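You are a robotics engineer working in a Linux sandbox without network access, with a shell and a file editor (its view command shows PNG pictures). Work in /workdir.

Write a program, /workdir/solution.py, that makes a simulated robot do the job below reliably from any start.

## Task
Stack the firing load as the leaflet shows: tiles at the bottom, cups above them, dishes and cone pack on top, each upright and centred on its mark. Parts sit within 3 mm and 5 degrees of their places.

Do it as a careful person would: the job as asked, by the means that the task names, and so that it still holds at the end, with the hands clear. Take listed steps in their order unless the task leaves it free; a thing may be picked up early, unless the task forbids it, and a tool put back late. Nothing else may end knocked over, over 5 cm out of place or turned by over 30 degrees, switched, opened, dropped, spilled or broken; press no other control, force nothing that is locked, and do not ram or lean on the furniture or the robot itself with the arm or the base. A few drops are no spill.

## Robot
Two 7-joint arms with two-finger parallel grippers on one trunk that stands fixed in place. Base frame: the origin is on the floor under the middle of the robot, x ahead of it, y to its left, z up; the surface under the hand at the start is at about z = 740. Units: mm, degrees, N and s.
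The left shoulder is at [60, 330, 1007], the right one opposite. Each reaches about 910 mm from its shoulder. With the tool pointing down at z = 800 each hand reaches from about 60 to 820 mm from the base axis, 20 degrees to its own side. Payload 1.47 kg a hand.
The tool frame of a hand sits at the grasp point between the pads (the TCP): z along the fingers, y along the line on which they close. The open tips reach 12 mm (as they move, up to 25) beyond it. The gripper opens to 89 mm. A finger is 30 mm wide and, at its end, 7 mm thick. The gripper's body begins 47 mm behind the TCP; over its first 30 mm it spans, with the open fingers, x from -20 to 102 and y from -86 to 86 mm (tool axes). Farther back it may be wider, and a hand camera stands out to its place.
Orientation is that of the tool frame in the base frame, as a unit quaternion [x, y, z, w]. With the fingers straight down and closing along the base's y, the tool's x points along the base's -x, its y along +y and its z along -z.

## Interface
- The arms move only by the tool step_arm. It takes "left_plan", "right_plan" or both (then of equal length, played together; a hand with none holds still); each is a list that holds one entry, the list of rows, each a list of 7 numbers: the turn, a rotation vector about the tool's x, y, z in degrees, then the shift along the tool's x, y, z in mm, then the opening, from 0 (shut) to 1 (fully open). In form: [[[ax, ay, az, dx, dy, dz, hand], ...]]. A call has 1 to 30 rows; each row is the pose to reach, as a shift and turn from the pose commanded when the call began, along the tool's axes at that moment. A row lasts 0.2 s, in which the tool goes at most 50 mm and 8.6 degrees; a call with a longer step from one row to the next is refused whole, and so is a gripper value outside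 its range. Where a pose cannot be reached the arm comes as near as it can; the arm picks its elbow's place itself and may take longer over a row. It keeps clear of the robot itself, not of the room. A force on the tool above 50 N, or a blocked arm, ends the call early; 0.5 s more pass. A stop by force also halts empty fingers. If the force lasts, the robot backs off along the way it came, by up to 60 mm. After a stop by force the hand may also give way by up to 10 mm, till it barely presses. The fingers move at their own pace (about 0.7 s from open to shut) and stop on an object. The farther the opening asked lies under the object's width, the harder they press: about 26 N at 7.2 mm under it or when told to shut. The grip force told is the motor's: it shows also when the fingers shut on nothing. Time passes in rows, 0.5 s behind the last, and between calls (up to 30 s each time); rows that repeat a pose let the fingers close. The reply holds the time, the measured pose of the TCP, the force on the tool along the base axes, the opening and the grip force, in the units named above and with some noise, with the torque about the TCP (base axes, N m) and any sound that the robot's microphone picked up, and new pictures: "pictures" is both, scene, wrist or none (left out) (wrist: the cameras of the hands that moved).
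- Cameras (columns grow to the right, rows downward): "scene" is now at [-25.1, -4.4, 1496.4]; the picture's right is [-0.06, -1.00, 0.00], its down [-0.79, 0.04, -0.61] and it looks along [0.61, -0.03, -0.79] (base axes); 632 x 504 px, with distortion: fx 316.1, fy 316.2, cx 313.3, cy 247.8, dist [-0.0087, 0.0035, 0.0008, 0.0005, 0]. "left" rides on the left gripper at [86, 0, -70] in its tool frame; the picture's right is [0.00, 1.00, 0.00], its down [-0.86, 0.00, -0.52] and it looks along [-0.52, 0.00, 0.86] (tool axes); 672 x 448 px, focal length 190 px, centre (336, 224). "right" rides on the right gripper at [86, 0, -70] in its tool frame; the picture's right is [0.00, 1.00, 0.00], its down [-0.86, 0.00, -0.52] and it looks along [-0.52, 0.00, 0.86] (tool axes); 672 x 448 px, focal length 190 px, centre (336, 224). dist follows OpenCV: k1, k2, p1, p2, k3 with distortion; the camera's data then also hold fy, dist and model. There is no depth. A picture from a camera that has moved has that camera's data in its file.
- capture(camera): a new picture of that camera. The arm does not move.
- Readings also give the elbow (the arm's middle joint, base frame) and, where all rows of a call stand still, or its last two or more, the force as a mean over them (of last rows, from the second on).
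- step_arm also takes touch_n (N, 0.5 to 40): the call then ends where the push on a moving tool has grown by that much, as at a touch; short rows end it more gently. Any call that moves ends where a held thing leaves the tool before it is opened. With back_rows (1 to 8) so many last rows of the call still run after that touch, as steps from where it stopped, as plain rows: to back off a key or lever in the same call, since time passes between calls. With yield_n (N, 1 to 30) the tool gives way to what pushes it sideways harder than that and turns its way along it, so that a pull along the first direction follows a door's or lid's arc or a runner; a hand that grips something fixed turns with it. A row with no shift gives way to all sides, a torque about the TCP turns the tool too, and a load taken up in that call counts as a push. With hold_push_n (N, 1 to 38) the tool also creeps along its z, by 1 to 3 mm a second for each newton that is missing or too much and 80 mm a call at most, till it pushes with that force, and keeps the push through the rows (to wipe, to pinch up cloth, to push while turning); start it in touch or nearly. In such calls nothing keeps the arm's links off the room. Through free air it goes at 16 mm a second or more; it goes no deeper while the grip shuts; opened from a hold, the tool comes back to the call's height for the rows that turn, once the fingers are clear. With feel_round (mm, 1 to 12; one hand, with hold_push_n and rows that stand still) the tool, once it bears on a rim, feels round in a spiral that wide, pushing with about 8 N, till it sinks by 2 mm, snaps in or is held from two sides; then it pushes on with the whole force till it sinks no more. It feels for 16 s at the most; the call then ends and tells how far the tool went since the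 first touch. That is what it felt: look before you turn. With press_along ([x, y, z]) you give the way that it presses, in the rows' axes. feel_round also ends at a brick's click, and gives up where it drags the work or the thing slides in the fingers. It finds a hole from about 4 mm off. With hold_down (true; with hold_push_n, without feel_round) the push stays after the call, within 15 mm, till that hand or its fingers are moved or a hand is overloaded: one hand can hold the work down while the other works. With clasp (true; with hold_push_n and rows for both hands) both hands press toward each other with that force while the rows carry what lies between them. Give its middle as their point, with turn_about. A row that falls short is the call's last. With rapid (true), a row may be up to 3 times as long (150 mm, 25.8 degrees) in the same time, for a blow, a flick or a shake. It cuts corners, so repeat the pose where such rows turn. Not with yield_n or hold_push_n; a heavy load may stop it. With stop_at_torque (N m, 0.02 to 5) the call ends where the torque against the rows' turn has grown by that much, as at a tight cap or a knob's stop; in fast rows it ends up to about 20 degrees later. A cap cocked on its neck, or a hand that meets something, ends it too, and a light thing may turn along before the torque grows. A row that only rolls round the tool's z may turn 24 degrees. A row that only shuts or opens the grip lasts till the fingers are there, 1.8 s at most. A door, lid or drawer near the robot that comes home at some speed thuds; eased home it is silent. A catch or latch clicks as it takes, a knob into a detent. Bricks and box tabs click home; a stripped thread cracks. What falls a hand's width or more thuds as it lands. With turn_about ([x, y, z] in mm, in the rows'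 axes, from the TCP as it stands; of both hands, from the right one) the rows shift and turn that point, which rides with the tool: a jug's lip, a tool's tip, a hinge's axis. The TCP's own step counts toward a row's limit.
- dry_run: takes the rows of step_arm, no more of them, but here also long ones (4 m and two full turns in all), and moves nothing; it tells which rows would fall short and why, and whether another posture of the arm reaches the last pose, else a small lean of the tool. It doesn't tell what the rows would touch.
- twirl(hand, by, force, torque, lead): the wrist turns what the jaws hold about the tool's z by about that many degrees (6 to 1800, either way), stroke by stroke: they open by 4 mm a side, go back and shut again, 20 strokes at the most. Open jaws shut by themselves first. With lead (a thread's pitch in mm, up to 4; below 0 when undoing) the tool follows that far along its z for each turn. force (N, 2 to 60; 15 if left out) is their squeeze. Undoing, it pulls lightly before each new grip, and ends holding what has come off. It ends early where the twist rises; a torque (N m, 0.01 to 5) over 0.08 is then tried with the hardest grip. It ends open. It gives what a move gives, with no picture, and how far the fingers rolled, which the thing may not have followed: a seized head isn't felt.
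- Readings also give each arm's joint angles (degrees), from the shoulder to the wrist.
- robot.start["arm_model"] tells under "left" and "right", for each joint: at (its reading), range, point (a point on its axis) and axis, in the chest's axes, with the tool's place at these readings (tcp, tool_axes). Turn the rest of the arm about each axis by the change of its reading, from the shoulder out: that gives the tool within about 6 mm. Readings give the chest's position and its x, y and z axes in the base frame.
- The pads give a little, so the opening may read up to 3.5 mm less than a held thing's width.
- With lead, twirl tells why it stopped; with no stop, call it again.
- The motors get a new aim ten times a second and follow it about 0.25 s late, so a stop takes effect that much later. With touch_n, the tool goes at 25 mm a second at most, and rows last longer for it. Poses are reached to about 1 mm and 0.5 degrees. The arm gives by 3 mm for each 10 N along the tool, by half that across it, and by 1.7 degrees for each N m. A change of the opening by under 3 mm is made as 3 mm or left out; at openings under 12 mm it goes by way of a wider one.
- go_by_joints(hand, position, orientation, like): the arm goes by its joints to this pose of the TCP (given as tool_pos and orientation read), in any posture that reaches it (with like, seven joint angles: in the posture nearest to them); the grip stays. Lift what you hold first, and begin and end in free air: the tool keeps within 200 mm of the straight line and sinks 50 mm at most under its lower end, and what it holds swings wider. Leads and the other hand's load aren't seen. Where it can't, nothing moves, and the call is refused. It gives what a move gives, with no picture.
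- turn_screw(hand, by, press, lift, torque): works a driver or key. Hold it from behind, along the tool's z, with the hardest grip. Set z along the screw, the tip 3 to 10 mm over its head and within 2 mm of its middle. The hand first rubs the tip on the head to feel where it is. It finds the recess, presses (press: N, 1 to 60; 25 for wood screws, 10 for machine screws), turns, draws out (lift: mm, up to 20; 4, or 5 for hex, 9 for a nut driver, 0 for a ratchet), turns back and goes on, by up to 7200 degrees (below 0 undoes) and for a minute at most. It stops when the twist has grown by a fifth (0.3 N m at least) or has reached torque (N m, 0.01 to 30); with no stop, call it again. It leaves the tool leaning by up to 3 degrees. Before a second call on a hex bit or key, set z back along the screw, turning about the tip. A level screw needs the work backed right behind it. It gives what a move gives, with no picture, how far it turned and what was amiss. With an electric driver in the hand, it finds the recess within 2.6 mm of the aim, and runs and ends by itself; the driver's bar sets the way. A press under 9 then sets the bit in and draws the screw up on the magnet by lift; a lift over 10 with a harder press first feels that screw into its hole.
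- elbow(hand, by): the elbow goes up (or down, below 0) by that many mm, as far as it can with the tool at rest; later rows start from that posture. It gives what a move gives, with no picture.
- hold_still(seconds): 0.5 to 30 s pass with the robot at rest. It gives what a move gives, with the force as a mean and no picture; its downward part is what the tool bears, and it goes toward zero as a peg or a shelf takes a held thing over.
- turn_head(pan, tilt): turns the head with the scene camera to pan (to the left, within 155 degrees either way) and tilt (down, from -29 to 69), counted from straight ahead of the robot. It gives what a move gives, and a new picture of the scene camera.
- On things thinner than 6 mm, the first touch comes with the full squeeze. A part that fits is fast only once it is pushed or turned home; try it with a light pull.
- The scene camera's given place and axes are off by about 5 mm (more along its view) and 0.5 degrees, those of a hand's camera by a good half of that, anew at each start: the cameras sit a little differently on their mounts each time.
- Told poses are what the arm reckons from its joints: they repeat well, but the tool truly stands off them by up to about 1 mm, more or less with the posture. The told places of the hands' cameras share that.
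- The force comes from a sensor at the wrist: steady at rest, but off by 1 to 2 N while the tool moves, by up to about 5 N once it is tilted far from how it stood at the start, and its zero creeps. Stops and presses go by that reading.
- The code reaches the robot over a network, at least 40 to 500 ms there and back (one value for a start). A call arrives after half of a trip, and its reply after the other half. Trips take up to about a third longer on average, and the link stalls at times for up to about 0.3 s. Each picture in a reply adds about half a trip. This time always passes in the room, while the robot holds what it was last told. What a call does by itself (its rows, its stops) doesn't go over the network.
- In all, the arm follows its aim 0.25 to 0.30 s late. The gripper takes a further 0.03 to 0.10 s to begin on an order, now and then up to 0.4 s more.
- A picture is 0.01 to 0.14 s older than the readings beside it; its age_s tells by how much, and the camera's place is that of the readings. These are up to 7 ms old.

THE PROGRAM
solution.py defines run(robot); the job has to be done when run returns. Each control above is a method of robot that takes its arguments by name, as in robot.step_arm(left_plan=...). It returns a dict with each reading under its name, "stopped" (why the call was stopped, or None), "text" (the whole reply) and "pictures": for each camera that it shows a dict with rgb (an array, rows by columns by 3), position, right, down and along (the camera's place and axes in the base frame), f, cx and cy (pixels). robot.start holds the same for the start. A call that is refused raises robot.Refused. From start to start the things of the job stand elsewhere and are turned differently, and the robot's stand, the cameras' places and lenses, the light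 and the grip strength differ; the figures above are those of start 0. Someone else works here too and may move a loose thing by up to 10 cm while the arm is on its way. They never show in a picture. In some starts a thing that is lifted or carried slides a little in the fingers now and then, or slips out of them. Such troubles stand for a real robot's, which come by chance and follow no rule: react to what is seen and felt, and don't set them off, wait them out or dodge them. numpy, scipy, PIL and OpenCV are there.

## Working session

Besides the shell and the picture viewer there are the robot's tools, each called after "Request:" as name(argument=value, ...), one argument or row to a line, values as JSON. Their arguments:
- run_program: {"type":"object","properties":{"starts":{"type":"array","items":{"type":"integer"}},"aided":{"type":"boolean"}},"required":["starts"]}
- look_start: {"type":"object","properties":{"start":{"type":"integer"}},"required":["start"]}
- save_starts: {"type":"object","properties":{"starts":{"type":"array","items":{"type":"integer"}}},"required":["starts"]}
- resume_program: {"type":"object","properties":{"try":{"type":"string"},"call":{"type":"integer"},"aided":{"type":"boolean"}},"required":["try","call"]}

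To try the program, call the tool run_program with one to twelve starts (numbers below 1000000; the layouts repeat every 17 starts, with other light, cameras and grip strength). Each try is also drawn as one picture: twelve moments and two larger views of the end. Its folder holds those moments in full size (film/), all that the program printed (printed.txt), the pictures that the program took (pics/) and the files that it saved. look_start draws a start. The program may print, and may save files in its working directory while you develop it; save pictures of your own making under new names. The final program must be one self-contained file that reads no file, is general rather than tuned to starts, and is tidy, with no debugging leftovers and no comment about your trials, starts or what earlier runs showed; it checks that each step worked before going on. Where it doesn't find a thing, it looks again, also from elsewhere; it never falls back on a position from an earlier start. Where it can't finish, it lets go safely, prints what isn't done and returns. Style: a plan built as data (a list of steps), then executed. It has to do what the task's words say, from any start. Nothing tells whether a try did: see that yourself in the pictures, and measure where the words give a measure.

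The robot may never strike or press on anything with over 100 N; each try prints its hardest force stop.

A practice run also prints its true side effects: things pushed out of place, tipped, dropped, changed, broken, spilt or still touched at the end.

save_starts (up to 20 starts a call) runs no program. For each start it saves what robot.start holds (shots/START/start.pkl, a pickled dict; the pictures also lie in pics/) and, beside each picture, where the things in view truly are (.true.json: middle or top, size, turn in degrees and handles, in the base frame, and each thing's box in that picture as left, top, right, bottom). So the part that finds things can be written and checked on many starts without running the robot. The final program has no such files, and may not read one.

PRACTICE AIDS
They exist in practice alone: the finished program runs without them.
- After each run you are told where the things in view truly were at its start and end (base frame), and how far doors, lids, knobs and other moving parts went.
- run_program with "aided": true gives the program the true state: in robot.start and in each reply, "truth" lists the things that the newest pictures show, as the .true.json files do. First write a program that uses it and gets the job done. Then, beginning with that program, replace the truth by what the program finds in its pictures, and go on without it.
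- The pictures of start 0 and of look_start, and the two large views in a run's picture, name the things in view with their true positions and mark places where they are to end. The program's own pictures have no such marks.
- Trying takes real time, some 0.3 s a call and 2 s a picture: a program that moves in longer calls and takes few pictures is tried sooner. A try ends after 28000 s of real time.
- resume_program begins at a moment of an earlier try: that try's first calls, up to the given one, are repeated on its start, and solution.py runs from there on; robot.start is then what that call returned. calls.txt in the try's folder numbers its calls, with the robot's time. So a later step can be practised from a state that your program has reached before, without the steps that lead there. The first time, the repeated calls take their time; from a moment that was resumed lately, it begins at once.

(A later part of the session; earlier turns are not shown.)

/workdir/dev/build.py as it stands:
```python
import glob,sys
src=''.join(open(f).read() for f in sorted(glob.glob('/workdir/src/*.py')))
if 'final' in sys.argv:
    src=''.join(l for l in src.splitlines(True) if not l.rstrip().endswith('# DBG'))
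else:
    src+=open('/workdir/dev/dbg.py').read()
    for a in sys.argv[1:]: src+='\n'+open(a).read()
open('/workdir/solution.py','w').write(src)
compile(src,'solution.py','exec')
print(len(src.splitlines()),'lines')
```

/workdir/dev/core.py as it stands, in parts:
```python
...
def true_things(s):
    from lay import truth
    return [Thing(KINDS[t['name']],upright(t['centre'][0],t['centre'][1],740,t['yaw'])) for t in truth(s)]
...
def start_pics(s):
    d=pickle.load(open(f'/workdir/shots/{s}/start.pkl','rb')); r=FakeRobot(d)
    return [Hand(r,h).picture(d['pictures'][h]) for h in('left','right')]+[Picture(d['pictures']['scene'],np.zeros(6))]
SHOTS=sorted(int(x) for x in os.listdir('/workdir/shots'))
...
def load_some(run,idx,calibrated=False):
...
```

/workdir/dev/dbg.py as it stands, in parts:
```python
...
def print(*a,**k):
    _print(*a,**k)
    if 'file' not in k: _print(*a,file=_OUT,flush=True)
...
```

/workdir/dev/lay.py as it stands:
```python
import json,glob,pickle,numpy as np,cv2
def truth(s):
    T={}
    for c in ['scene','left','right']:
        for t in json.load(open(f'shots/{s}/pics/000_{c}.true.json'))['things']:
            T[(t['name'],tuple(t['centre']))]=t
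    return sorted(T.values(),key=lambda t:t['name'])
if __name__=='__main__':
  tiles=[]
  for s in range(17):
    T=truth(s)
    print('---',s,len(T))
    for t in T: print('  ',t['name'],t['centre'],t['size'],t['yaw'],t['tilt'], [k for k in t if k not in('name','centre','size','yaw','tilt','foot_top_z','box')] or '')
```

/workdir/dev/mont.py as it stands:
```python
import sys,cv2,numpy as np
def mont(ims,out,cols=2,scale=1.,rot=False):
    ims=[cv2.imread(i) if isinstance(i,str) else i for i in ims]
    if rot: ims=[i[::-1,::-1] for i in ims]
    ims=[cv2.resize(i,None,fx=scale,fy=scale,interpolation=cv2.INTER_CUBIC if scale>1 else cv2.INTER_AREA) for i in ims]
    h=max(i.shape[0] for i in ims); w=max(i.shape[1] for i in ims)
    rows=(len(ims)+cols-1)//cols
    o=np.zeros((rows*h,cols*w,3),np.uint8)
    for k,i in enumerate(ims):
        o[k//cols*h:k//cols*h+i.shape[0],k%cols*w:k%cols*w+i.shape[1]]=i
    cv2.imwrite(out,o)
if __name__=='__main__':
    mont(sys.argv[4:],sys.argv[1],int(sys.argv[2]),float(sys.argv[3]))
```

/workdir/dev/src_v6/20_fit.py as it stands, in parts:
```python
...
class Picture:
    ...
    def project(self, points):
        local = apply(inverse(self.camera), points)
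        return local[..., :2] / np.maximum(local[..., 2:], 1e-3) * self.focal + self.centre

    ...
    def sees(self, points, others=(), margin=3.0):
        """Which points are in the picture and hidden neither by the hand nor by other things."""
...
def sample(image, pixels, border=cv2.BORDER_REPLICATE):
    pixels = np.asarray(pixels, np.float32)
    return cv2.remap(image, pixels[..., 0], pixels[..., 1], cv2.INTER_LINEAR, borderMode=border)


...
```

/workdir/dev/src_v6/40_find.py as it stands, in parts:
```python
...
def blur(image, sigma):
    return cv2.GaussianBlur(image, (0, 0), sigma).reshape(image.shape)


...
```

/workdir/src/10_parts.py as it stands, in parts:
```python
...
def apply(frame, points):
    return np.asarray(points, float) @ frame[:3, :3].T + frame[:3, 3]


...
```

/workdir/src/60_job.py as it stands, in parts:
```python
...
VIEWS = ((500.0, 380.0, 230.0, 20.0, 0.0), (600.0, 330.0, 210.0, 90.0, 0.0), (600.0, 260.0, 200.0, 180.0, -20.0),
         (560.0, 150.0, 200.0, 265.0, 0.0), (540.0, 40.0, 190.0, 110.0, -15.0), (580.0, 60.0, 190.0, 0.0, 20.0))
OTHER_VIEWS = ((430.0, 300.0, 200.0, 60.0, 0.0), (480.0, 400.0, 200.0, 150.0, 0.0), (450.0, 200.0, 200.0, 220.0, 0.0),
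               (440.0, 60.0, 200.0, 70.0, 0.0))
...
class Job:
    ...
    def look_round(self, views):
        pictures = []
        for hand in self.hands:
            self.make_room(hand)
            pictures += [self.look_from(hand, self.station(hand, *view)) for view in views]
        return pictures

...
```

Request:
save_starts(
  starts=[121,122,301,302,303,304,305,306,307,308,309,310,311,312,313,314,315,316,317,318],
)

```text
shots/121: start.pkl, pics/000_scene.true.json, pics/000_right.true.json, pics/000_left.true.json
shots/122: start.pkl, pics/000_scene.true.json, pics/000_right.true.json, pics/000_left.true.json
shots/301: start.pkl, pics/000_scene.true.json, pics/000_right.true.json, pics/000_left.true.json
shots/302: start.pkl, pics/000_scene.true.json, pics/000_right.true.json, pics/000_left.true.json
shots/303: start.pkl, pics/000_scene.true.json, pics/000_right.true.json, pics/000_left.true.json
shots/304: start.pkl, pics/000_scene.true.json, pics/000_right.true.json, pics/000_left.true.json
shots/305: start.pkl, pics/000_scene.true.json, pics/000_right.true.json, pics/000_left.true.json
shots/306: start.pkl, pics/000_scene.true.json, pics/000_right.true.json, pics/000_left.true.json
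shots/307: start.pkl, pics/000_scene.true.json, pics/000_right.true.json, pics/000_left.true.json
shots/308: start.pkl, pics/000_scene.true.json, pics/000_right.true.json, pics/000_left.true.json
shots/309: start.pkl, pics/000_scene.true.json, pics/000_right.true.json, pics/000_left.true.json
shots/310: start.pkl, pics/000_scene.true.json, pics/000_right.true.json, pics/000_left.true.json
shots/311: start.pkl, pics/000_scene.true.json, pics/000_right.true.json, pics/000_left.true.json
shots/312: start.pkl, pics/000_scene.true.json, pics/000_right.true.json, pics/000_left.true.json
shots/313: start.pkl, pics/000_scene.true.json, pics/000_right.true.json, pics/000_left.true.json
shots/314: start.pkl, pics/000_scene.true.json, pics/000_right.true.json, pics/000_left.true.json
shots/315: start.pkl, pics/000_scene.true.json, pics/000_right.true.json, pics/000_left.true.json
shots/316: start.pkl, pics/000_scene.true.json, pics/000_right.true.json, pics/000_left.true.json
shots/317: start.pkl, pics/000_scene.true.json, pics/000_right.true.json, pics/000_left.true.json
shots/318: start.pkl, pics/000_scene.true.json, pics/000_right.true.json, pics/000_left.true.json
```

```bash
cd /workdir && export OMP_NUM_THREADS=1 && cat > dev/expo.py <<'E'
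"""levels of table, clay and white on the shelves in the first survey of each run"""
import sys; sys.path.insert(0,'/workdir/dev')
from core import *
from lay import truth
print([ (t['centre'],t['yaw']) for t in truth(121) if 'shelf' in t['name']],[ (t['centre'],t['yaw']) for t in truth(2) if 'shelf' in t['name']])
def first_runs():
    seen={}
    for run in sorted(glob.glob('/workdir/runs/0*')):
        n=int(os.path.basename(run)[:3]); s=int(run.split('start')[-1])
        if n>=10 and n not in (21,) and os.path.exists(run+'/log.pkl') and s not in seen and s%17: seen[s]=run
    return seen
if __name__=='__main__':
  for s,run in first_runs().items():
    try: P,H=load_some(run,range(12),True)
    except Exception as e: print(run,e); continue
    T=true_things(s%17)
    for hand in ('left','right'):
        V={'clay':[],'white':[],'table':[]}
        for p in P:
            if p.entry['hand']!=hand: continue
            for t in T:
                if isinstance(t.kind,Shelf):
                    for c,pts in (('clay',t.kind.patches[3].points),('white',t.kind.patches[0].points),('table',t.kind.patches[6].points*(1.05,1.05,0))):
                        q=apply(t.pose,pts); ok=p.sees(q,[o for o in T if o is not t])&(np.linalg.norm(q-p.eye,axis=1)<450)
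                        if ok.any(): V[c].append(sample(p.rgb,p.project(q[ok])[None])[0])
        print(s,hand[0],*['%s %s %s'%(c,np.median(np.vstack(v),0).astype(int),np.percentile(np.vstack(v),90,axis=0).astype(int)) for c,v in V.items() if v])
E
python3 dev/expo.py
```

```text
[([655.0, 102.0, 750.0], 80.0), ([666.0, 356.0, 745.0], -83.0), ([663.0, -142.0, 745.0], -87.0)] [([655.0, 102.0, 750.0], 80.0), ([666.0, 356.0, 745.0], -83.0), ([663.0, -142.0, 745.0], -87.0)]
1 l clay [229 209 175] [246 224 186] white [254 251 233] [255 255 250] table [136 139 135] [152 154 150]
1 r clay [201 182 148] [220 200 162] white [235 223 202] [250 241 221] table [119 121 113] [139 141 134]
2 l clay [184 162 135] [203 178 149] white [218 200 183] [236 220 201] table [106 104 102] [118 116 113]
2 r clay [201 176 148] [210 183 156] white [227 213 201] [239 223 210] table [118 116 114] [139 134 129]
3 l clay [175 169 145] [189 183 159] white [202 206 196] [221 224 213] table [104 114 114] [154 149 135]
3 r clay [198 183 153] [215 198 166] white [232 226 208] [246 240 223] table [113 118 115] [131 135 130]
5 l clay [208 186 147] [220 196 154] white [236 224 197] [252 240 212] table [122 122 112] [135 135 124]
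5 r clay [191 172 136] [210 188 149] white [224 213 185] [241 230 199] table [110 112 102] [128 128 114]
10 l clay [167 149 124] [181 163 135] white [197 184 169] [211 199 182] table [96 97 94] [107 108 105]
10 r clay [203 173 139] [220 186 150] white [237 212 187] [255 232 204] table [119 113 106] [130 124 117]
11 l clay [236 202 174] [247 212 184] white [255 242 231] [255 249 241] table [141 134 135] [163 158 152]
11 r clay [242 214 177] [255 234 195] white [254 249 232] [255 255 254] table [149 145 140] [166 161 156]
12 l clay [221 213 187] [229 222 196] white [240 246 243] [252 254 253] table [132 142 147] [141 151 157]
12 r clay [216 206 182] [241 229 202] white [236 236 232] [249 246 245] table [132 139 143] [149 157 160]
13 l clay [210 192 156] [224 204 166] white [241 231 209] [255 249 227] table [122 126 119] [170 163 140]
13 r clay [195 180 150] [212 197 163] white [223 217 201] [237 235 220] table [109 114 111] [125 132 128]
14 l clay [221 201 169] [233 211 178] white [249 238 223] [255 254 240] table [130 133 131] [147 151 148]
14 r clay [209 196 167] [223 209 179] white [235 232 223] [249 248 241] table [125 132 132] [136 143 143]
15 l clay [224 208 179] [251 233 200] white [243 239 232] [255 255 254] table [136 140 140] [157 161 160]
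15 r clay [222 209 181] [229 216 187] white [248 247 240] [255 255 249] table [132 138 140] [146 152 154]
16 l clay [203 183 147] [222 199 162] white [231 218 194] [254 243 219] table [120 121 113] [146 144 134]
16 r clay [214 188 146] [225 198 155] white [248 231 199] [255 245 213] table [127 125 114] [136 134 122]
4 l clay [195 180 159] [215 200 178] white [220 216 212] [237 235 232] table [116 121 125] [133 138 144]
4 r clay [235 223 198] [249 237 212] white [251 254 253] [255 255 255] table [144 150 156] [158 165 170]
6 l clay [213 187 144] [233 206 158] white [242 225 195] [255 251 217] table [126 124 111] [142 139 124]
6 r clay [206 180 143] [229 200 159] white [241 225 198] [255 242 217] table [124 122 112] [136 134 123]
7 l clay [182 150 120] [201 167 136] white [217 187 167] [236 205 183] table [103  95  90] [116 108 103]
7 r clay [188 166 138] [204 182 152] white [223 206 190] [244 229 211] table [104 105 103] [129 125 122]
8 l clay [203 187 156] [222 205 173] white [227 222 207] [250 248 232] table [116 120 118] [131 136 133]
8 r clay [184 164 134] [203 181 150] white [210 198 181] [229 219 202] table [105 104  99] [118 117 112]
9 l clay [178 162 131] [186 169 139] white [205 198 179] [213 206 187] table [105 108 102] [175 162 134]
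9 r clay [212 186 151] [230 201 163] white [239 224 206] [255 244 222] table [125 123 117] [140 139 133]
35 l clay [188 162 124] [201 173 134] white [220 199 169] [236 213 182] table [110 106  96] [126 120 107]
35 r clay [185 159 123] [202 174 136] white [218 195 169] [239 217 189] table [107 103  94] [119 115 104]
36 l clay [252 220 170] [255 236 185] white [255 254 229] [255 255 249] table [158 151 134] [224 198 161]
36 r clay [240 210 164] [252 221 174] white [254 247 222] [255 254 235] table [142 135 121] [155 148 133]
37 l clay [226 202 165] [234 210 173] white [249 240 223] [255 247 231] table [136 134 128] [152 150 144]
37 r clay [211 185 149] [222 196 158] white [238 226 203] [251 237 215] table [121 119 111] [138 135 126]
38 l clay [201 186 159] [220 202 172] white [227 221 209] [249 245 231] table [120 125 123] [133 137 136]
38 r clay [245 221 184] [255 249 208] white [254 246 232] [255 255 253] table [150 148 142] [174 171 163]
39 l clay [213 188 153] [223 198 163] white [251 234 210] [255 244 221] table [123 122 117] [136 135 128]
39 r clay [195 169 131] [215 186 144] white [230 208 179] [254 234 201] table [115 112 101] [133 129 115]
40 l clay [219 192 156] [235 206 168] white [251 234 213] [255 251 227] table [128 126 119] [143 141 134]
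40 r clay [204 176 139] [219 189 150] white [231 213 188] [249 232 208] table [118 113 104] [134 129 121]
41 l clay [241 207 164] [254 224 177] white [255 246 222] [255 254 235] table [147 140 130] [166 159 147]
41 r clay [249 232 192] [255 245 204] white [254 253 252] [255 255 255] table [156 158 151] [210 199 174]
42 l clay [189 171 146] [208 188 162] white [211 201 189] [236 226 215] table [112 114 114] [129 131 131]
42 r clay [208 193 164] [219 205 174] white [233 230 217] [250 244 230] table [120 125 125] [134 141 140]
43 l clay [219 191 160] [237 207 174] white [248 232 214] [255 254 238] table [131 128 123] [147 143 140]
43 r clay [211 188 152] [221 200 165] white [238 227 207] [251 242 221] table [126 125 118] [136 137 131]
44 l clay [188 179 162] [198 188 171] white [218 218 216] [232 231 230] table [108 116 124] [119 129 137]
44 r clay [211 191 168] [231 210 186] white [248 235 229] [255 249 244] table [122 125 130] [137 141 147]
45 l clay [179 163 135] [191 174 144] white [212 203 185] [224 216 197] table [106 110 106] [158 150 131]
45 r clay [197 174 141] [220 197 160] white [225 209 189] [253 238 217] table [117 117 111] [133 133 126]
46 l clay [184 166 143] [198 179 155] white [220 208 197] [234 222 211] table [105 107 109] [119 121 122]
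46 r clay [162 151 133] [175 164 146] white [192 188 183] [209 204 199] table [ 92  98 102] [102 109 114]
47 l clay [206 188 158] [215 196 166] white [238 229 214] [247 240 223] table [121 125 121] [134 135 132]
47 r clay [107  99  84] [120 112  95] white [123 121 115] [139 138 132] table [61 64 63] [68 72 71]
48 l clay [239 221 183] [246 229 190] white [248 246 238] [255 254 246] table [148 148 142] [160 160 153]
48 r clay [242 231 195] [255 251 214] white [253 253 248] [255 255 255] table [149 157 154] [165 173 168]
49 l clay [250 225 185] [255 249 204] white [255 254 243] [255 255 255] table [153 152 144] [170 168 160]
49 r clay [221 197 161] [242 216 176] white [249 237 216] [255 255 239] table [129 130 124] [147 147 141]
50 l clay [195 177 153] [205 185 162] white [226 212 201] [237 226 216] table [113 115 118] [124 126 129]
50 r clay [183 164 142] [202 181 157] white [212 200 191] [239 228 216] table [108 109 111] [123 124 126]
52 l clay [204 178 146] [216 188 157] white [232 213 193] [251 232 211] table [117 113 109] [127 124 120]
52 r clay [173 153 123] [190 169 135] white [198 186 166] [218 205 184] table [98 97 91] [113 111 105]
53 l clay [208 189 162] [221 201 172] white [238 230 220] [249 243 233] table [119 122 123] [136 138 139]
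53 r clay [212 203 178] [234 225 198] white [241 248 244] [254 255 254] table [126 137 141] [147 156 160]
56 l clay [199 171 136] [216 185 147] white [236 213 187] [254 232 205] table [115 111 103] [125 120 113]
56 r clay [180 159 130] [195 170 140] white [213 196 178] [230 214 193] table [105 103  99] [115 113 109]
103 l clay [199 178 145] [224 200 163] white [228 214 194] [251 237 213] table [120 121 116] [137 138 130]
103 r clay [250 223 179] [255 239 193] white [255 254 242] [255 255 254] table [151 151 140] [211 195 165]
104 l clay [250 200 159] [255 216 171] white [255 231 208] [255 251 225] table [152 134 123] [165 146 134]
104 r clay [244 216 176] [254 227 188] white [254 243 227] [255 254 240] table [147 143 137] [184 169 160]
106 l clay [221 200 169] [229 208 177] white [251 242 228] [255 251 238] table [129 131 131] [139 141 141]
106 r clay [208 187 157] [224 204 170] white [223 213 202] [244 237 225] table [125 125 122] [176 160 148]
105 l clay [226 202 168] [235 211 178] white [253 244 226] [255 253 236] table [134 135 130] [152 151 147]
105 r clay [205 188 155] [216 197 164] white [235 227 210] [246 240 223] table [116 120 117] [135 139 135]
107 l clay [250 233 191] [255 249 206] white [255 255 251] [255 255 255] table [162 161 151] [179 178 168]
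107 r clay [211 199 165] [227 215 179] white [220 219 213] [235 235 234] table [139 140 132] [156 155 146]
109 l clay [196 180 152] [211 194 164] white [229 222 205] [246 240 222] table [112 117 114] [124 129 128]
109 r clay [185 173 147] [197 184 157] white [220 217 205] [232 226 214] table [105 111 111] [115 121 121]
110 l clay [207 189 158] [225 206 171] white [239 229 210] [255 251 231] table [120 124 120] [132 136 132]
110 r clay [203 187 155] [215 199 166] white [232 226 209] [245 242 225] table [120 125 121] [129 134 132]
112 l clay [213 186 147] [228 200 158] white [241 225 199] [254 240 213] table [129 126 116] [140 136 125]
112 r clay [204 187 150] [242 220 175] white [225 220 201] [253 244 222] table [127 128 118] [152 152 141]
111 l clay [215 173 132] [228 184 141] white [252 213 179] [255 226 190] table [124 113 101] [133 121 108]
111 r clay [194 170 134] [210 185 147] white [229 211 183] [245 227 198] table [113 111 103] [120 120 111]
113 l clay [234 192 149] [252 213 165] white [254 229 200] [255 243 215] table [143 130 116] [164 148 132]
113 r clay [206 178 138] [223 194 151] white [222 210 186] [239 229 204] table [126 119 108] [137 130 117]
114 l clay [188 167 130] [195 175 138] white [219 205 177] [229 218 189] table [108 108  98] [116 116 105]
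114 r clay [185 161 126] [197 171 135] white [218 199 173] [230 212 184] table [103 101  93] [113 111 102]
115 l clay [236 208 170] [248 219 180] white [254 252 229] [255 255 242] table [140 138 132] [152 152 147]
115 r clay [196 178 147] [207 190 156] white [224 217 200] [239 232 214] table [113 116 112] [128 131 125]
116 l clay [223 192 159] [234 202 168] white [252 230 212] [255 245 226] table [130 127 122] [142 137 133]
116 r clay [211 193 165] [231 212 180] white [240 232 220] [255 252 239] table [123 128 128] [137 142 142]
117 l clay [211 189 159] [219 196 165] white [242 229 213] [250 237 221] table [123 125 124] [135 137 134]
117 r clay [204 187 162] [220 201 174] white [231 223 216] [243 235 228] table [121 124 127] [142 146 148]
118 l clay [242 218 176] [254 237 190] white [255 253 232] [255 255 254] table [146 148 139] [161 163 154]
118 r clay [224 206 166] [235 219 176] white [244 242 222] [255 254 237] table [135 138 130] [146 149 140]
120 l clay [227 210 172] [253 233 191] white [244 237 222] [255 255 249] table [142 144 137] [159 161 154]
120 r clay [202 188 160] [229 214 182] white [223 220 211] [247 244 237] table [125 129 127] [140 144 143]
121 l clay [215 203 163] [226 215 175] white [221 221 215] [235 236 228] table [141 142 129] [151 151 137]
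121 r clay [249 247 212] [254 254 224] white [250 253 252] [254 255 255] table [178 179 164] [202 201 180]
122 l clay [196 244 238] [205 254 249] white [203 255 255] [213 255 255] table [121 167 188] [133 183 206]
122 r clay [255 254 217] [255 255 227] white [255 254 254] [255 255 255] table [172 176 168] [189 191 183]
123 l clay [231 192 150] [251 210 165] white [255 235 207] [255 253 222] table [140 129 117] [185 159 137]
123 r clay [228 200 161] [248 220 176] white [247 236 216] [255 255 235] table [137 134 126] [153 151 141]
130 l clay [199 181 153] [214 194 164] white [229 218 204] [247 236 220] table [119 121 119] [129 133 132]
130 r clay [207 191 162] [234 215 183] white [238 232 217] [255 255 249] table [120 125 124] [137 142 141]
132 l clay [210 195 158] [221 204 165] white [235 232 214] [251 248 228] table [124 129 121] [136 139 130]
132 r clay [201 191 159] [217 209 177] white [233 235 217] [244 246 231] table [116 123 119] [131 140 135]
```

Request:
save_starts(
  starts=[319,320,321,322,323,324,325,326,327,328,329,330,331,332,333,334,335,336,337,338],
)

```text
shots/319: start.pkl, pics/000_scene.true.json, pics/000_right.true.json, pics/000_left.true.json
shots/320: start.pkl, pics/000_scene.true.json, pics/000_right.true.json, pics/000_left.true.json
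shots/321: start.pkl, pics/000_scene.true.json, pics/000_right.true.json, pics/000_left.true.json
shots/322: start.pkl, pics/000_scene.true.json, pics/000_right.true.json, pics/000_left.true.json
shots/323: start.pkl, pics/000_scene.true.json, pics/000_right.true.json, pics/000_left.true.json
shots/324: start.pkl, pics/000_scene.true.json, pics/000_right.true.json, pics/000_left.true.json
shots/325: start.pkl, pics/000_scene.true.json, pics/000_right.true.json, pics/000_left.true.json
shots/326: start.pkl, pics/000_scene.true.json, pics/000_right.true.json, pics/000_left.true.json
shots/327: start.pkl, pics/000_scene.true.json, pics/000_right.true.json, pics/000_left.true.json
shots/328: start.pkl, pics/000_scene.true.json, pics/000_right.true.json, pics/000_left.true.json
shots/329: start.pkl, pics/000_scene.true.json, pics/000_right.true.json, pics/000_left.true.json
shots/330: start.pkl, pics/000_scene.true.json, pics/000_right.true.json, pics/000_left.true.json
shots/331: start.pkl, pics/000_scene.true.json, pics/000_right.true.json, pics/000_left.true.json
shots/332: start.pkl, pics/000_scene.true.json, pics/000_right.true.json, pics/000_left.true.json
shots/333: start.pkl, pics/000_scene.true.json, pics/000_right.true.json, pics/000_left.true.json
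shots/334: start.pkl, pics/000_scene.true.json, pics/000_right.true.json, pics/000_left.true.json
shots/335: start.pkl, pics/000_scene.true.json, pics/000_right.true.json, pics/000_left.true.json
shots/336: start.pkl, pics/000_scene.true.json, pics/000_right.true.json, pics/000_left.true.json
shots/337: start.pkl, pics/000_scene.true.json, pics/000_right.true.json, pics/000_left.true.json
shots/338: start.pkl, pics/000_scene.true.json, pics/000_right.true.json, pics/000_left.true.json
```

Request:
save_starts(
  starts=[339,340,341,342,343,344,345,346,347,348,349,350,351,352,353,354,355,356,357,358],
)

```text
shots/339: start.pkl, pics/000_scene.true.json, pics/000_right.true.json, pics/000_left.true.json
shots/340: start.pkl, pics/000_scene.true.json, pics/000_right.true.json, pics/000_left.true.json
shots/341: start.pkl, pics/000_scene.true.json, pics/000_right.true.json, pics/000_left.true.json
shots/342: start.pkl, pics/000_scene.true.json, pics/000_right.true.json, pics/000_left.true.json
shots/343: start.pkl, pics/000_scene.true.json, pics/000_right.true.json, pics/000_left.true.json
shots/344: start.pkl, pics/000_scene.true.json, pics/000_right.true.json, pics/000_left.true.json
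shots/345: start.pkl, pics/000_scene.true.json, pics/000_right.true.json, pics/000_left.true.json
shots/346: start.pkl, pics/000_scene.true.json, pics/000_right.true.json, pics/000_left.true.json
shots/347: start.pkl, pics/000_scene.true.json, pics/000_right.true.json, pics/000_left.true.json
shots/348: start.pkl, pics/000_scene.true.json, pics/000_right.true.json, pics/000_left.true.json
shots/349: start.pkl, pics/000_scene.true.json, pics/000_right.true.json, pics/000_left.true.json
shots/350: start.pkl, pics/000_scene.true.json, pics/000_right.true.json, pics/000_left.true.json
shots/351: start.pkl, pics/000_scene.true.json, pics/000_right.true.json, pics/000_left.true.json
shots/352: start.pkl, pics/000_scene.true.json, pics/000_right.true.json, pics/000_left.true.json
shots/353: start.pkl, pics/000_scene.true.json, pics/000_right.true.json, pics/000_left.true.json
shots/354: start.pkl, pics/000_scene.true.json, pics/000_right.true.json, pics/000_left.true.json
shots/355: start.pkl, pics/000_scene.true.json, pics/000_right.true.json, pics/000_left.true.json
shots/356: start.pkl, pics/000_scene.true.json, pics/000_right.true.json, pics/000_left.true.json
shots/357: start.pkl, pics/000_scene.true.json, pics/000_right.true.json, pics/000_left.true.json
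shots/358: start.pkl, pics/000_scene.true.json, pics/000_right.true.json, pics/000_left.true.json
```

Request:
save_starts(
  starts=[359,360,361,362,363,364,365,366,367,368,369,370,371,372,373,374,375,376,377,378],
)

```text
shots/359: start.pkl, pics/000_scene.true.json, pics/000_right.true.json, pics/000_left.true.json
shots/360: start.pkl, pics/000_scene.true.json, pics/000_right.true.json, pics/000_left.true.json
shots/361: start.pkl, pics/000_scene.true.json, pics/000_right.true.json, pics/000_left.true.json
shots/362: start.pkl, pics/000_scene.true.json, pics/000_right.true.json, pics/000_left.true.json
shots/363: start.pkl, pics/000_scene.true.json, pics/000_right.true.json, pics/000_left.true.json
shots/364: start.pkl, pics/000_scene.true.json, pics/000_right.true.json, pics/000_left.true.json
shots/365: start.pkl, pics/000_scene.true.json, pics/000_right.true.json, pics/000_left.true.json
shots/366: start.pkl, pics/000_scene.true.json, pics/000_right.true.json, pics/000_left.true.json
shots/367: start.pkl, pics/000_scene.true.json, pics/000_right.true.json, pics/000_left.true.json
shots/368: start.pkl, pics/000_scene.true.json, pics/000_right.true.json, pics/000_left.true.json
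shots/369: start.pkl, pics/000_scene.true.json, pics/000_right.true.json, pics/000_left.true.json
shots/370: start.pkl, pics/000_scene.true.json, pics/000_right.true.json, pics/000_left.true.json
shots/371: start.pkl, pics/000_scene.true.json, pics/000_right.true.json, pics/000_left.true.json
shots/372: start.pkl, pics/000_scene.true.json, pics/000_right.true.json, pics/000_left.true.json
shots/373: start.pkl, pics/000_scene.true.json, pics/000_right.true.json, pics/000_left.true.json
shots/374: start.pkl, pics/000_scene.true.json, pics/000_right.true.json, pics/000_left.true.json
shots/375: start.pkl, pics/000_scene.true.json, pics/000_right.true.json, pics/000_left.true.json
shots/376: start.pkl, pics/000_scene.true.json, pics/000_right.true.json, pics/000_left.true.json
shots/377: start.pkl, pics/000_scene.true.json, pics/000_right.true.json, pics/000_left.true.json
shots/378: start.pkl, pics/000_scene.true.json, pics/000_right.true.json, pics/000_left.true.json
```

Request:
save_starts(
  starts=[379,380,381,382,383,384,385,386,387,388,389,390,391,392,393,394,395,396,397,398],
)

```text
shots/379: start.pkl, pics/000_scene.true.json, pics/000_right.true.json, pics/000_left.true.json
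shots/380: start.pkl, pics/000_scene.true.json, pics/000_right.true.json, pics/000_left.true.json
shots/381: start.pkl, pics/000_scene.true.json, pics/000_right.true.json, pics/000_left.true.json
shots/382: start.pkl, pics/000_scene.true.json, pics/000_right.true.json, pics/000_left.true.json
shots/383: start.pkl, pics/000_scene.true.json, pics/000_right.true.json, pics/000_left.true.json
shots/384: start.pkl, pics/000_scene.true.json, pics/000_right.true.json, pics/000_left.true.json
shots/385: start.pkl, pics/000_scene.true.json, pics/000_right.true.json, pics/000_left.true.json
shots/386: start.pkl, pics/000_scene.true.json, pics/000_right.true.json, pics/000_left.true.json
shots/387: start.pkl, pics/000_scene.true.json, pics/000_right.true.json, pics/000_left.true.json
shots/388: start.pkl, pics/000_scene.true.json, pics/000_right.true.json, pics/000_left.true.json
shots/389: start.pkl, pics/000_scene.true.json, pics/000_right.true.json, pics/000_left.true.json
shots/390: start.pkl, pics/000_scene.true.json, pics/000_right.true.json, pics/000_left.true.json
shots/391: start.pkl, pics/000_scene.true.json, pics/000_right.true.json, pics/000_left.true.json
shots/392: start.pkl, pics/000_scene.true.json, pics/000_right.true.json, pics/000_left.true.json
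shots/393: start.pkl, pics/000_scene.true.json, pics/000_right.true.json, pics/000_left.true.json
shots/394: start.pkl, pics/000_scene.true.json, pics/000_right.true.json, pics/000_left.true.json
shots/395: start.pkl, pics/000_scene.true.json, pics/000_right.true.json, pics/000_left.true.json
shots/396: start.pkl, pics/000_scene.true.json, pics/000_right.true.json, pics/000_left.true.json
shots/397: start.pkl, pics/000_scene.true.json, pics/000_right.true.json, pics/000_left.true.json
shots/398: start.pkl, pics/000_scene.true.json, pics/000_right.true.json, pics/000_left.true.json
```

```bash
cd /workdir && export OMP_NUM_THREADS=1 && cat > dev/expo2.py <<'E'
"""camera conditions in the saved starts"""
import sys; sys.path.insert(0,'/workdir/dev')
from core import *
R=[]
for s in SHOTS:
    if s%17==0: continue
    T=true_things(s%17)
    for hand,p in zip('lr',start_pics(s)[:2]):
        V={'clay':[],'white':[],'table':[]}
        for t in T:
            if isinstance(t.kind,Shelf):
                for c,pts in (('clay',t.kind.patches[3].points),('white',t.kind.patches[0].points),('table',t.kind.patches[6].points*(1.08,1.08,0))):
                    q=apply(t.pose,pts); ok=p.sees(q,[o for o in T if o is not t])
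                    if ok.any(): V[c].append(sample(p.rgb,p.project(q[ok])[None])[0])
        if not all(V.values()): continue
        m={c:np.median(np.vstack(v),0) for c,v in V.items()}
        g=p.rgb.astype(np.float32).mean(2); lap=g-blur(g,1.0)
        noise=1.48*np.median(np.abs(lap[:250])); sharp=np.percentile(np.abs(g-blur(g,0.8)),99.5)/np.percentile(np.abs(g-blur(g,3.0)),99.5)
        R.append((s,hand,m['table'],m['clay'],m['white'],np.percentile(blur(p.rgb.astype(np.float32),1.).reshape(-1,3),99.8,axis=0),noise,sharp))
pickle.dump(R,open('/workdir/dev/expo2.pkl','wb'))
def show(title,key,n=7):
    print(title); S=sorted(R,key=key)
    for r in S[:n]+[S[len(S)//2]]+S[-n:]: print('  ',r[0],r[1],*[x.astype(int) for x in r[2:6]],'%.2f %.2f'%r[6:],'| %.2f'%key(r))
print(len(R))
show('level',lambda r:r[2].mean()); show('warmth',lambda r:np.log(r[2][0]/r[2][2])); show('green',lambda r:np.log(r[2][1]/np.sqrt(r[2][0]*r[2][2])),4)
show('noise',lambda r:r[6]/r[2].mean()*100,4); show('sharp',lambda r:r[7],4); show('white/table',lambda r:r[4].mean()/r[2].mean(),6)
E
python3 dev/expo2.py
```

```text
258
level
   317 r [86 84 80] [150 129 103] [180 163 146] [189 176 164] 0.60 0.34 | 83.33
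   317 l [93 91 85] [164 141 112] [189 169 149] [233 215 191] 1.80 0.38 | 89.67
   7 l [100  92  86] [175 145 117] [204 177 157] [220 196 180] 1.61 0.43 | 92.67
   389 r [92 99 98] [162 155 133] [194 194 181] [207 210 202] 1.36 0.59 | 96.33
   384 r [103 100  89] [178 154 118] [203 188 162] [204 190 165] 1.21 0.45 | 97.33
   371 r [103  98  92] [178 153 124] [209 190 170] [212 195 182] 0.99 0.33 | 97.67
   363 r [ 95 100  99] [173 160 135] [202 195 182] [207 201 189] 0.91 0.53 | 98.00
   384 l [131 129 119] [226 199 157] [253 239 211] [253 242 216] 2.09 0.60 | 126.33
   302 r [173 181 178] [254 254 225] [255 254 255] [254 254 254] 1.50 0.35 | 177.50
   348 l [177 183 183] [255 254 235] [254 254 254] [254 254 254] 1.75 0.34 | 181.00
   326 l [180 188 182] [255 255 229] [255 255 254] [254 254 254] 1.05 0.27 | 183.33
   90001 l [185 187 183] [254 254 223] [255 255 255] [254 254 254] 1.50 0.31 | 185.00
   341 l [203 192 173] [255 255 223] [255 255 255] [254 254 254] 0.95 0.30 | 189.33
   326 r [174 198 202] [246 255 252] [246 255 254] [253 254 254] 0.84 0.49 | 191.50
   23 r [190 197 198] [254 255 247] [255 254 254] [254 254 254] 1.67 0.42 | 195.00
warmth
   122 l [120 168 187] [187 233 228] [198 254 255] [198 254 254] 0.75 0.26 | -0.44
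   328 r [100 124 134] [169 184 172] [191 220 226] [199 230 238] 0.86 0.35 | -0.29
   382 l [105 118 130] [184 182 169] [214 220 223] [235 246 251] 1.17 0.32 | -0.21
   346 r [120 135 142] [199 197 175] [230 237 233] [233 242 238] 1.09 0.24 | -0.17
   326 r [174 198 202] [246 255 252] [246 255 254] [253 254 254] 0.84 0.49 | -0.15
   343 r [119 131 137] [204 198 178] [227 231 230] [230 236 235] 1.47 0.49 | -0.14
   30 l [121 130 139] [204 193 178] [234 233 235] [237 236 237] 1.09 0.34 | -0.14
   368 r [146 147 143] [240 219 183] [254 252 239] [254 253 243] 1.81 0.30 | 0.02
   385 l [113 109  96] [191 164 128] [215 198 170] [218 203 177] 0.69 0.26 | 0.16
   398 l [126 116 106] [216 180 141] [241 216 188] [246 221 194] 1.31 0.43 | 0.17
   339 l [133 125 112] [215 187 147] [226 211 190] [227 217 202] 0.85 0.23 | 0.18
   20 l [154 142 129] [249 212 169] [255 253 222] [254 254 254] 1.27 0.40 | 0.18
   344 l [118 106  91] [198 163 123] [227 195 163] [235 206 174] 1.69 0.33 | 0.26
   303 r [130 115  99] [224 178 133] [254 217 180] [253 220 183] 2.07 0.50 | 0.27
   332 l [154 132 116] [252 202 155] [255 239 201] [254 244 208] 0.96 0.58 | 0.28
green
   11 l [145 137 136] [235 201 173] [255 236 225] [254 247 234] 0.93 0.30 | -0.02
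   366 l [132 130 132] [217 189 164] [253 233 221] [253 235 222] 0.89 0.48 | -0.02
   305 r [ 98 100 105] [173 157 139] [197 185 179] [207 196 191] 1.41 0.34 | -0.01
   332 l [154 132 116] [252 202 155] [255 239 201] [254 244 208] 0.96 0.58 | -0.01
   122 r [173 175 168] [254 253 218] [255 255 252] [254 254 253] 1.04 0.43 | 0.03
   335 l [135 136 122] [219 200 156] [238 236 211] [241 237 214] 1.27 0.37 | 0.06
   372 r [126 133 125] [206 192 157] [236 228 208] [234 229 209] 1.45 0.32 | 0.06
   328 r [100 124 134] [169 184 172] [191 220 226] [199 230 238] 0.86 0.35 | 0.07
   122 l [120 168 187] [187 233 228] [198 254 255] [198 254 254] 0.75 0.26 | 0.11
noise
   352 r [148 157 158] [239 229 196] [255 255 253] [254 254 254] 0.66 0.54 | 0.43
   326 r [174 198 202] [246 255 252] [246 255 254] [253 254 254] 0.84 0.49 | 0.44
   339 r [155 147 133] [245 216 170] [255 245 222] [254 248 231] 0.67 0.41 | 0.46
   336 l [154 156 153] [249 228 195] [255 254 248] [254 254 254] 0.71 0.29 | 0.46
   335 l [135 136 122] [219 200 156] [238 236 211] [241 237 214] 1.27 0.37 | 0.97
   361 l [106 113 112] [182 171 144] [211 208 193] [239 238 221] 2.03 0.53 | 1.84
   363 l [111 114 113] [196 178 150] [224 214 200] [230 221 209] 2.22 0.49 | 1.97
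   317 l [93 91 85] [164 141 112] [189 169 149] [233 215 191] 1.80 0.38 | 2.01
   315 l [ 99 101  95] [172 157 125] [199 189 164] [244 235 211] 2.07 0.52 | 2.10
sharp
   6 l [131 130 116] [221 197 151] [247 232 204] [248 236 207] 1.49 0.22 | 0.22
   387 r [142 150 148] [217 203 172] [244 241 229] [246 244 236] 1.24 0.23 | 0.23
   5 r [120 121 111] [202 182 145] [237 225 196] [244 233 206] 1.00 0.23 | 0.23
   3 r [117 121 117] [195 180 152] [218 211 194] [230 222 205] 1.52 0.23 | 0.23
   392 r [119 123 116] [201 184 148] [231 222 198] [238 229 203] 1.79 0.38 | 0.38
   304 l [134 136 133] [226 202 169] [252 241 222] [252 241 224] 1.62 0.59 | 0.59
   26 r [139 135 122] [230 202 157] [253 243 216] [253 245 218] 1.93 0.59 | 0.59
   384 l [131 129 119] [226 199 157] [253 239 211] [253 242 216] 2.09 0.60 | 0.60
   310 r [122 131 131] [199 187 158] [232 226 208] [237 237 227] 0.66 0.61 | 0.61
white/table
   23 r [190 197 198] [254 255 247] [255 254 254] [254 254 254] 1.67 0.42 | 1.30
   326 r [174 198 202] [246 255 252] [246 255 254] [253 254 254] 0.84 0.49 | 1.31
   341 l [203 192 173] [255 255 223] [255 255 255] [254 254 254] 0.95 0.30 | 1.35
   90001 l [185 187 183] [254 254 223] [255 255 255] [254 254 254] 1.50 0.31 | 1.38
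   326 l [180 188 182] [255 255 229] [255 255 254] [254 254 254] 1.05 0.27 | 1.39
   348 l [177 183 183] [255 254 235] [254 254 254] [254 254 254] 1.75 0.34 | 1.40
   356 r [129 132 130] [215 195 164] [244 237 222] [247 243 232] 0.96 0.38 | 1.80
   27 r [104 107 106] [181 166 140] [217 208 192] [221 212 197] 0.69 0.55 | 1.95
   309 r [120 122 120] [209 190 160] [251 237 218] [254 245 226] 1.65 0.45 | 1.95
   317 r [86 84 80] [150 129 103] [180 163 146] [189 176 164] 0.60 0.34 | 1.96
   389 r [92 99 98] [162 155 133] [194 194 181] [207 210 202] 1.36 0.59 | 1.97
   363 r [ 95 100  99] [173 160 135] [202 195 182] [207 201 189] 0.91 0.53 | 1.97
   33 r [107 104  97] [189 166 132] [225 208 184] [246 235 217] 0.78 0.46 | 2.00
```

```bash
cd /workdir && python3 - <<'E'
import sys; sys.path.insert(0,'dev')
from mont import mont
import cv2
mont([cv2.imread(f'shots/{s}/pics/000_{h}.png')[:330] for s,h in ((23,'right'),(326,'right'),(326,'left'),(341,'left'),(90001,'left'),(328,'right'))],'dev/a.png',2,1.15,True)
E
```

```text
(no output)
```

View /workdir/dev/a.png

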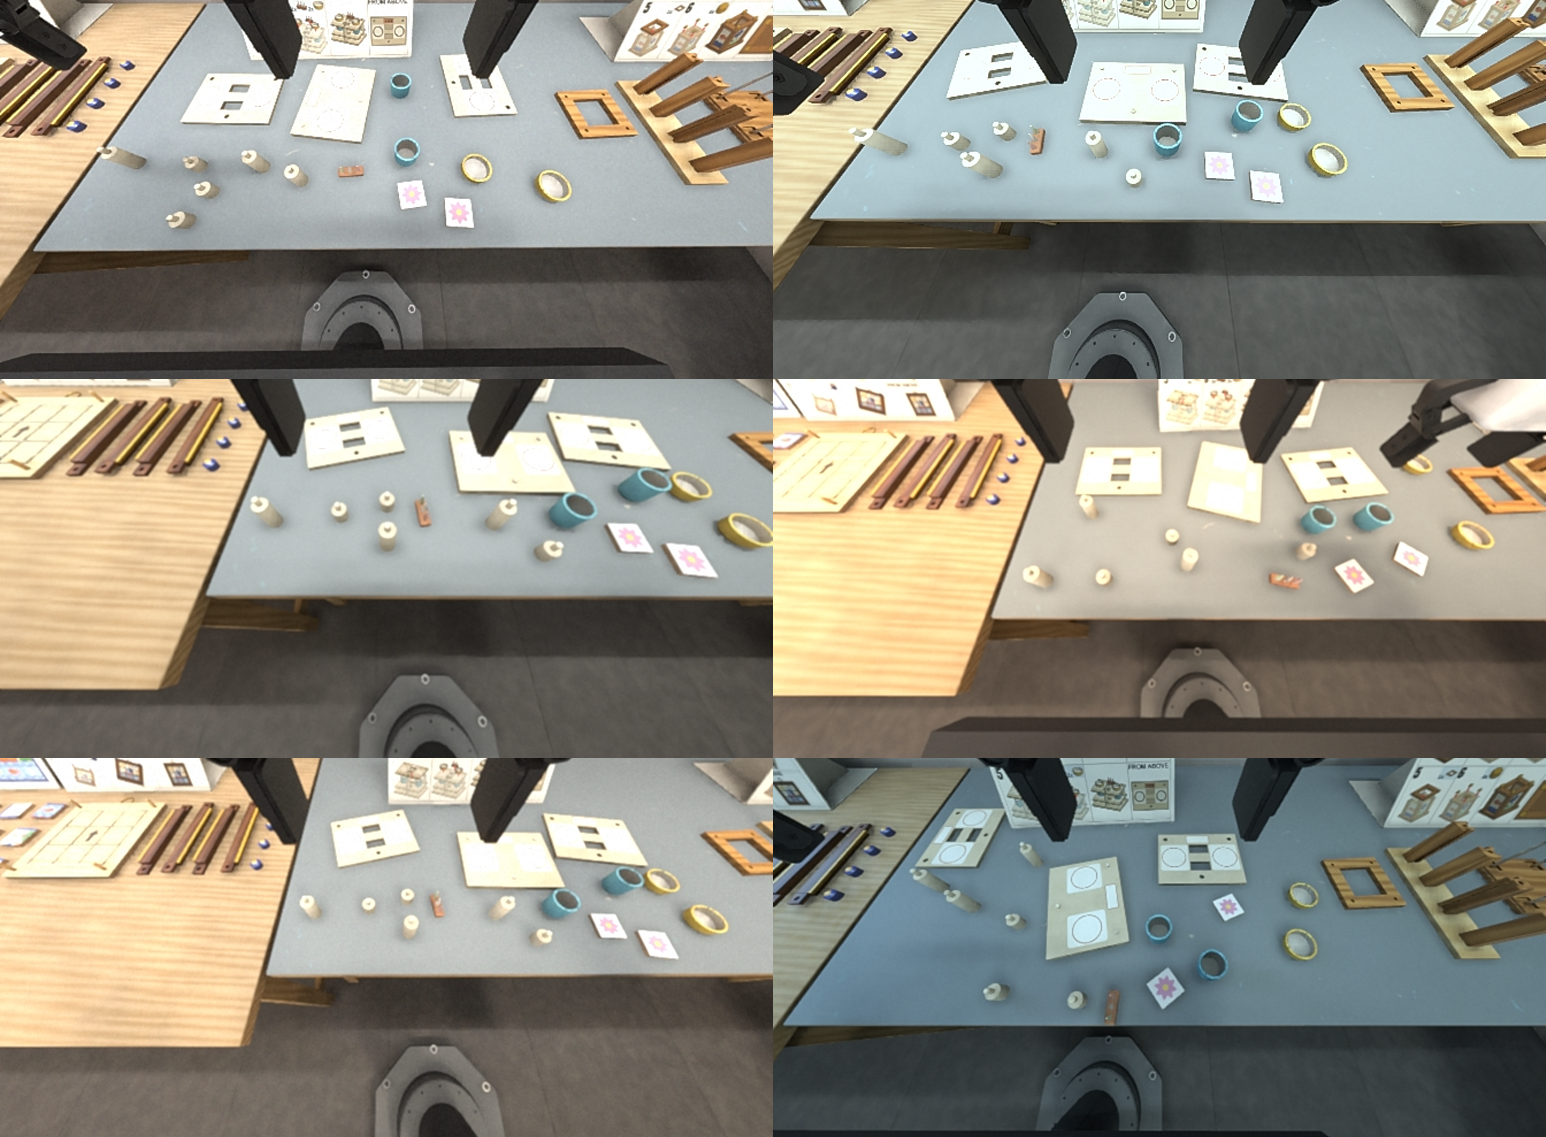

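```bash
cd /workdir && cat > dev/lookonly.py <<'E'
def _look_only(self,plan):
    self.look_round(VIEWS); self.look_round(OTHER_VIEWS); return plan[:1]
Job.carry_out=_look_only
Job.withdraw=lambda self:None
E
python3 dev/build.py dev/lookonly.py
```

```text
2237 lines
```

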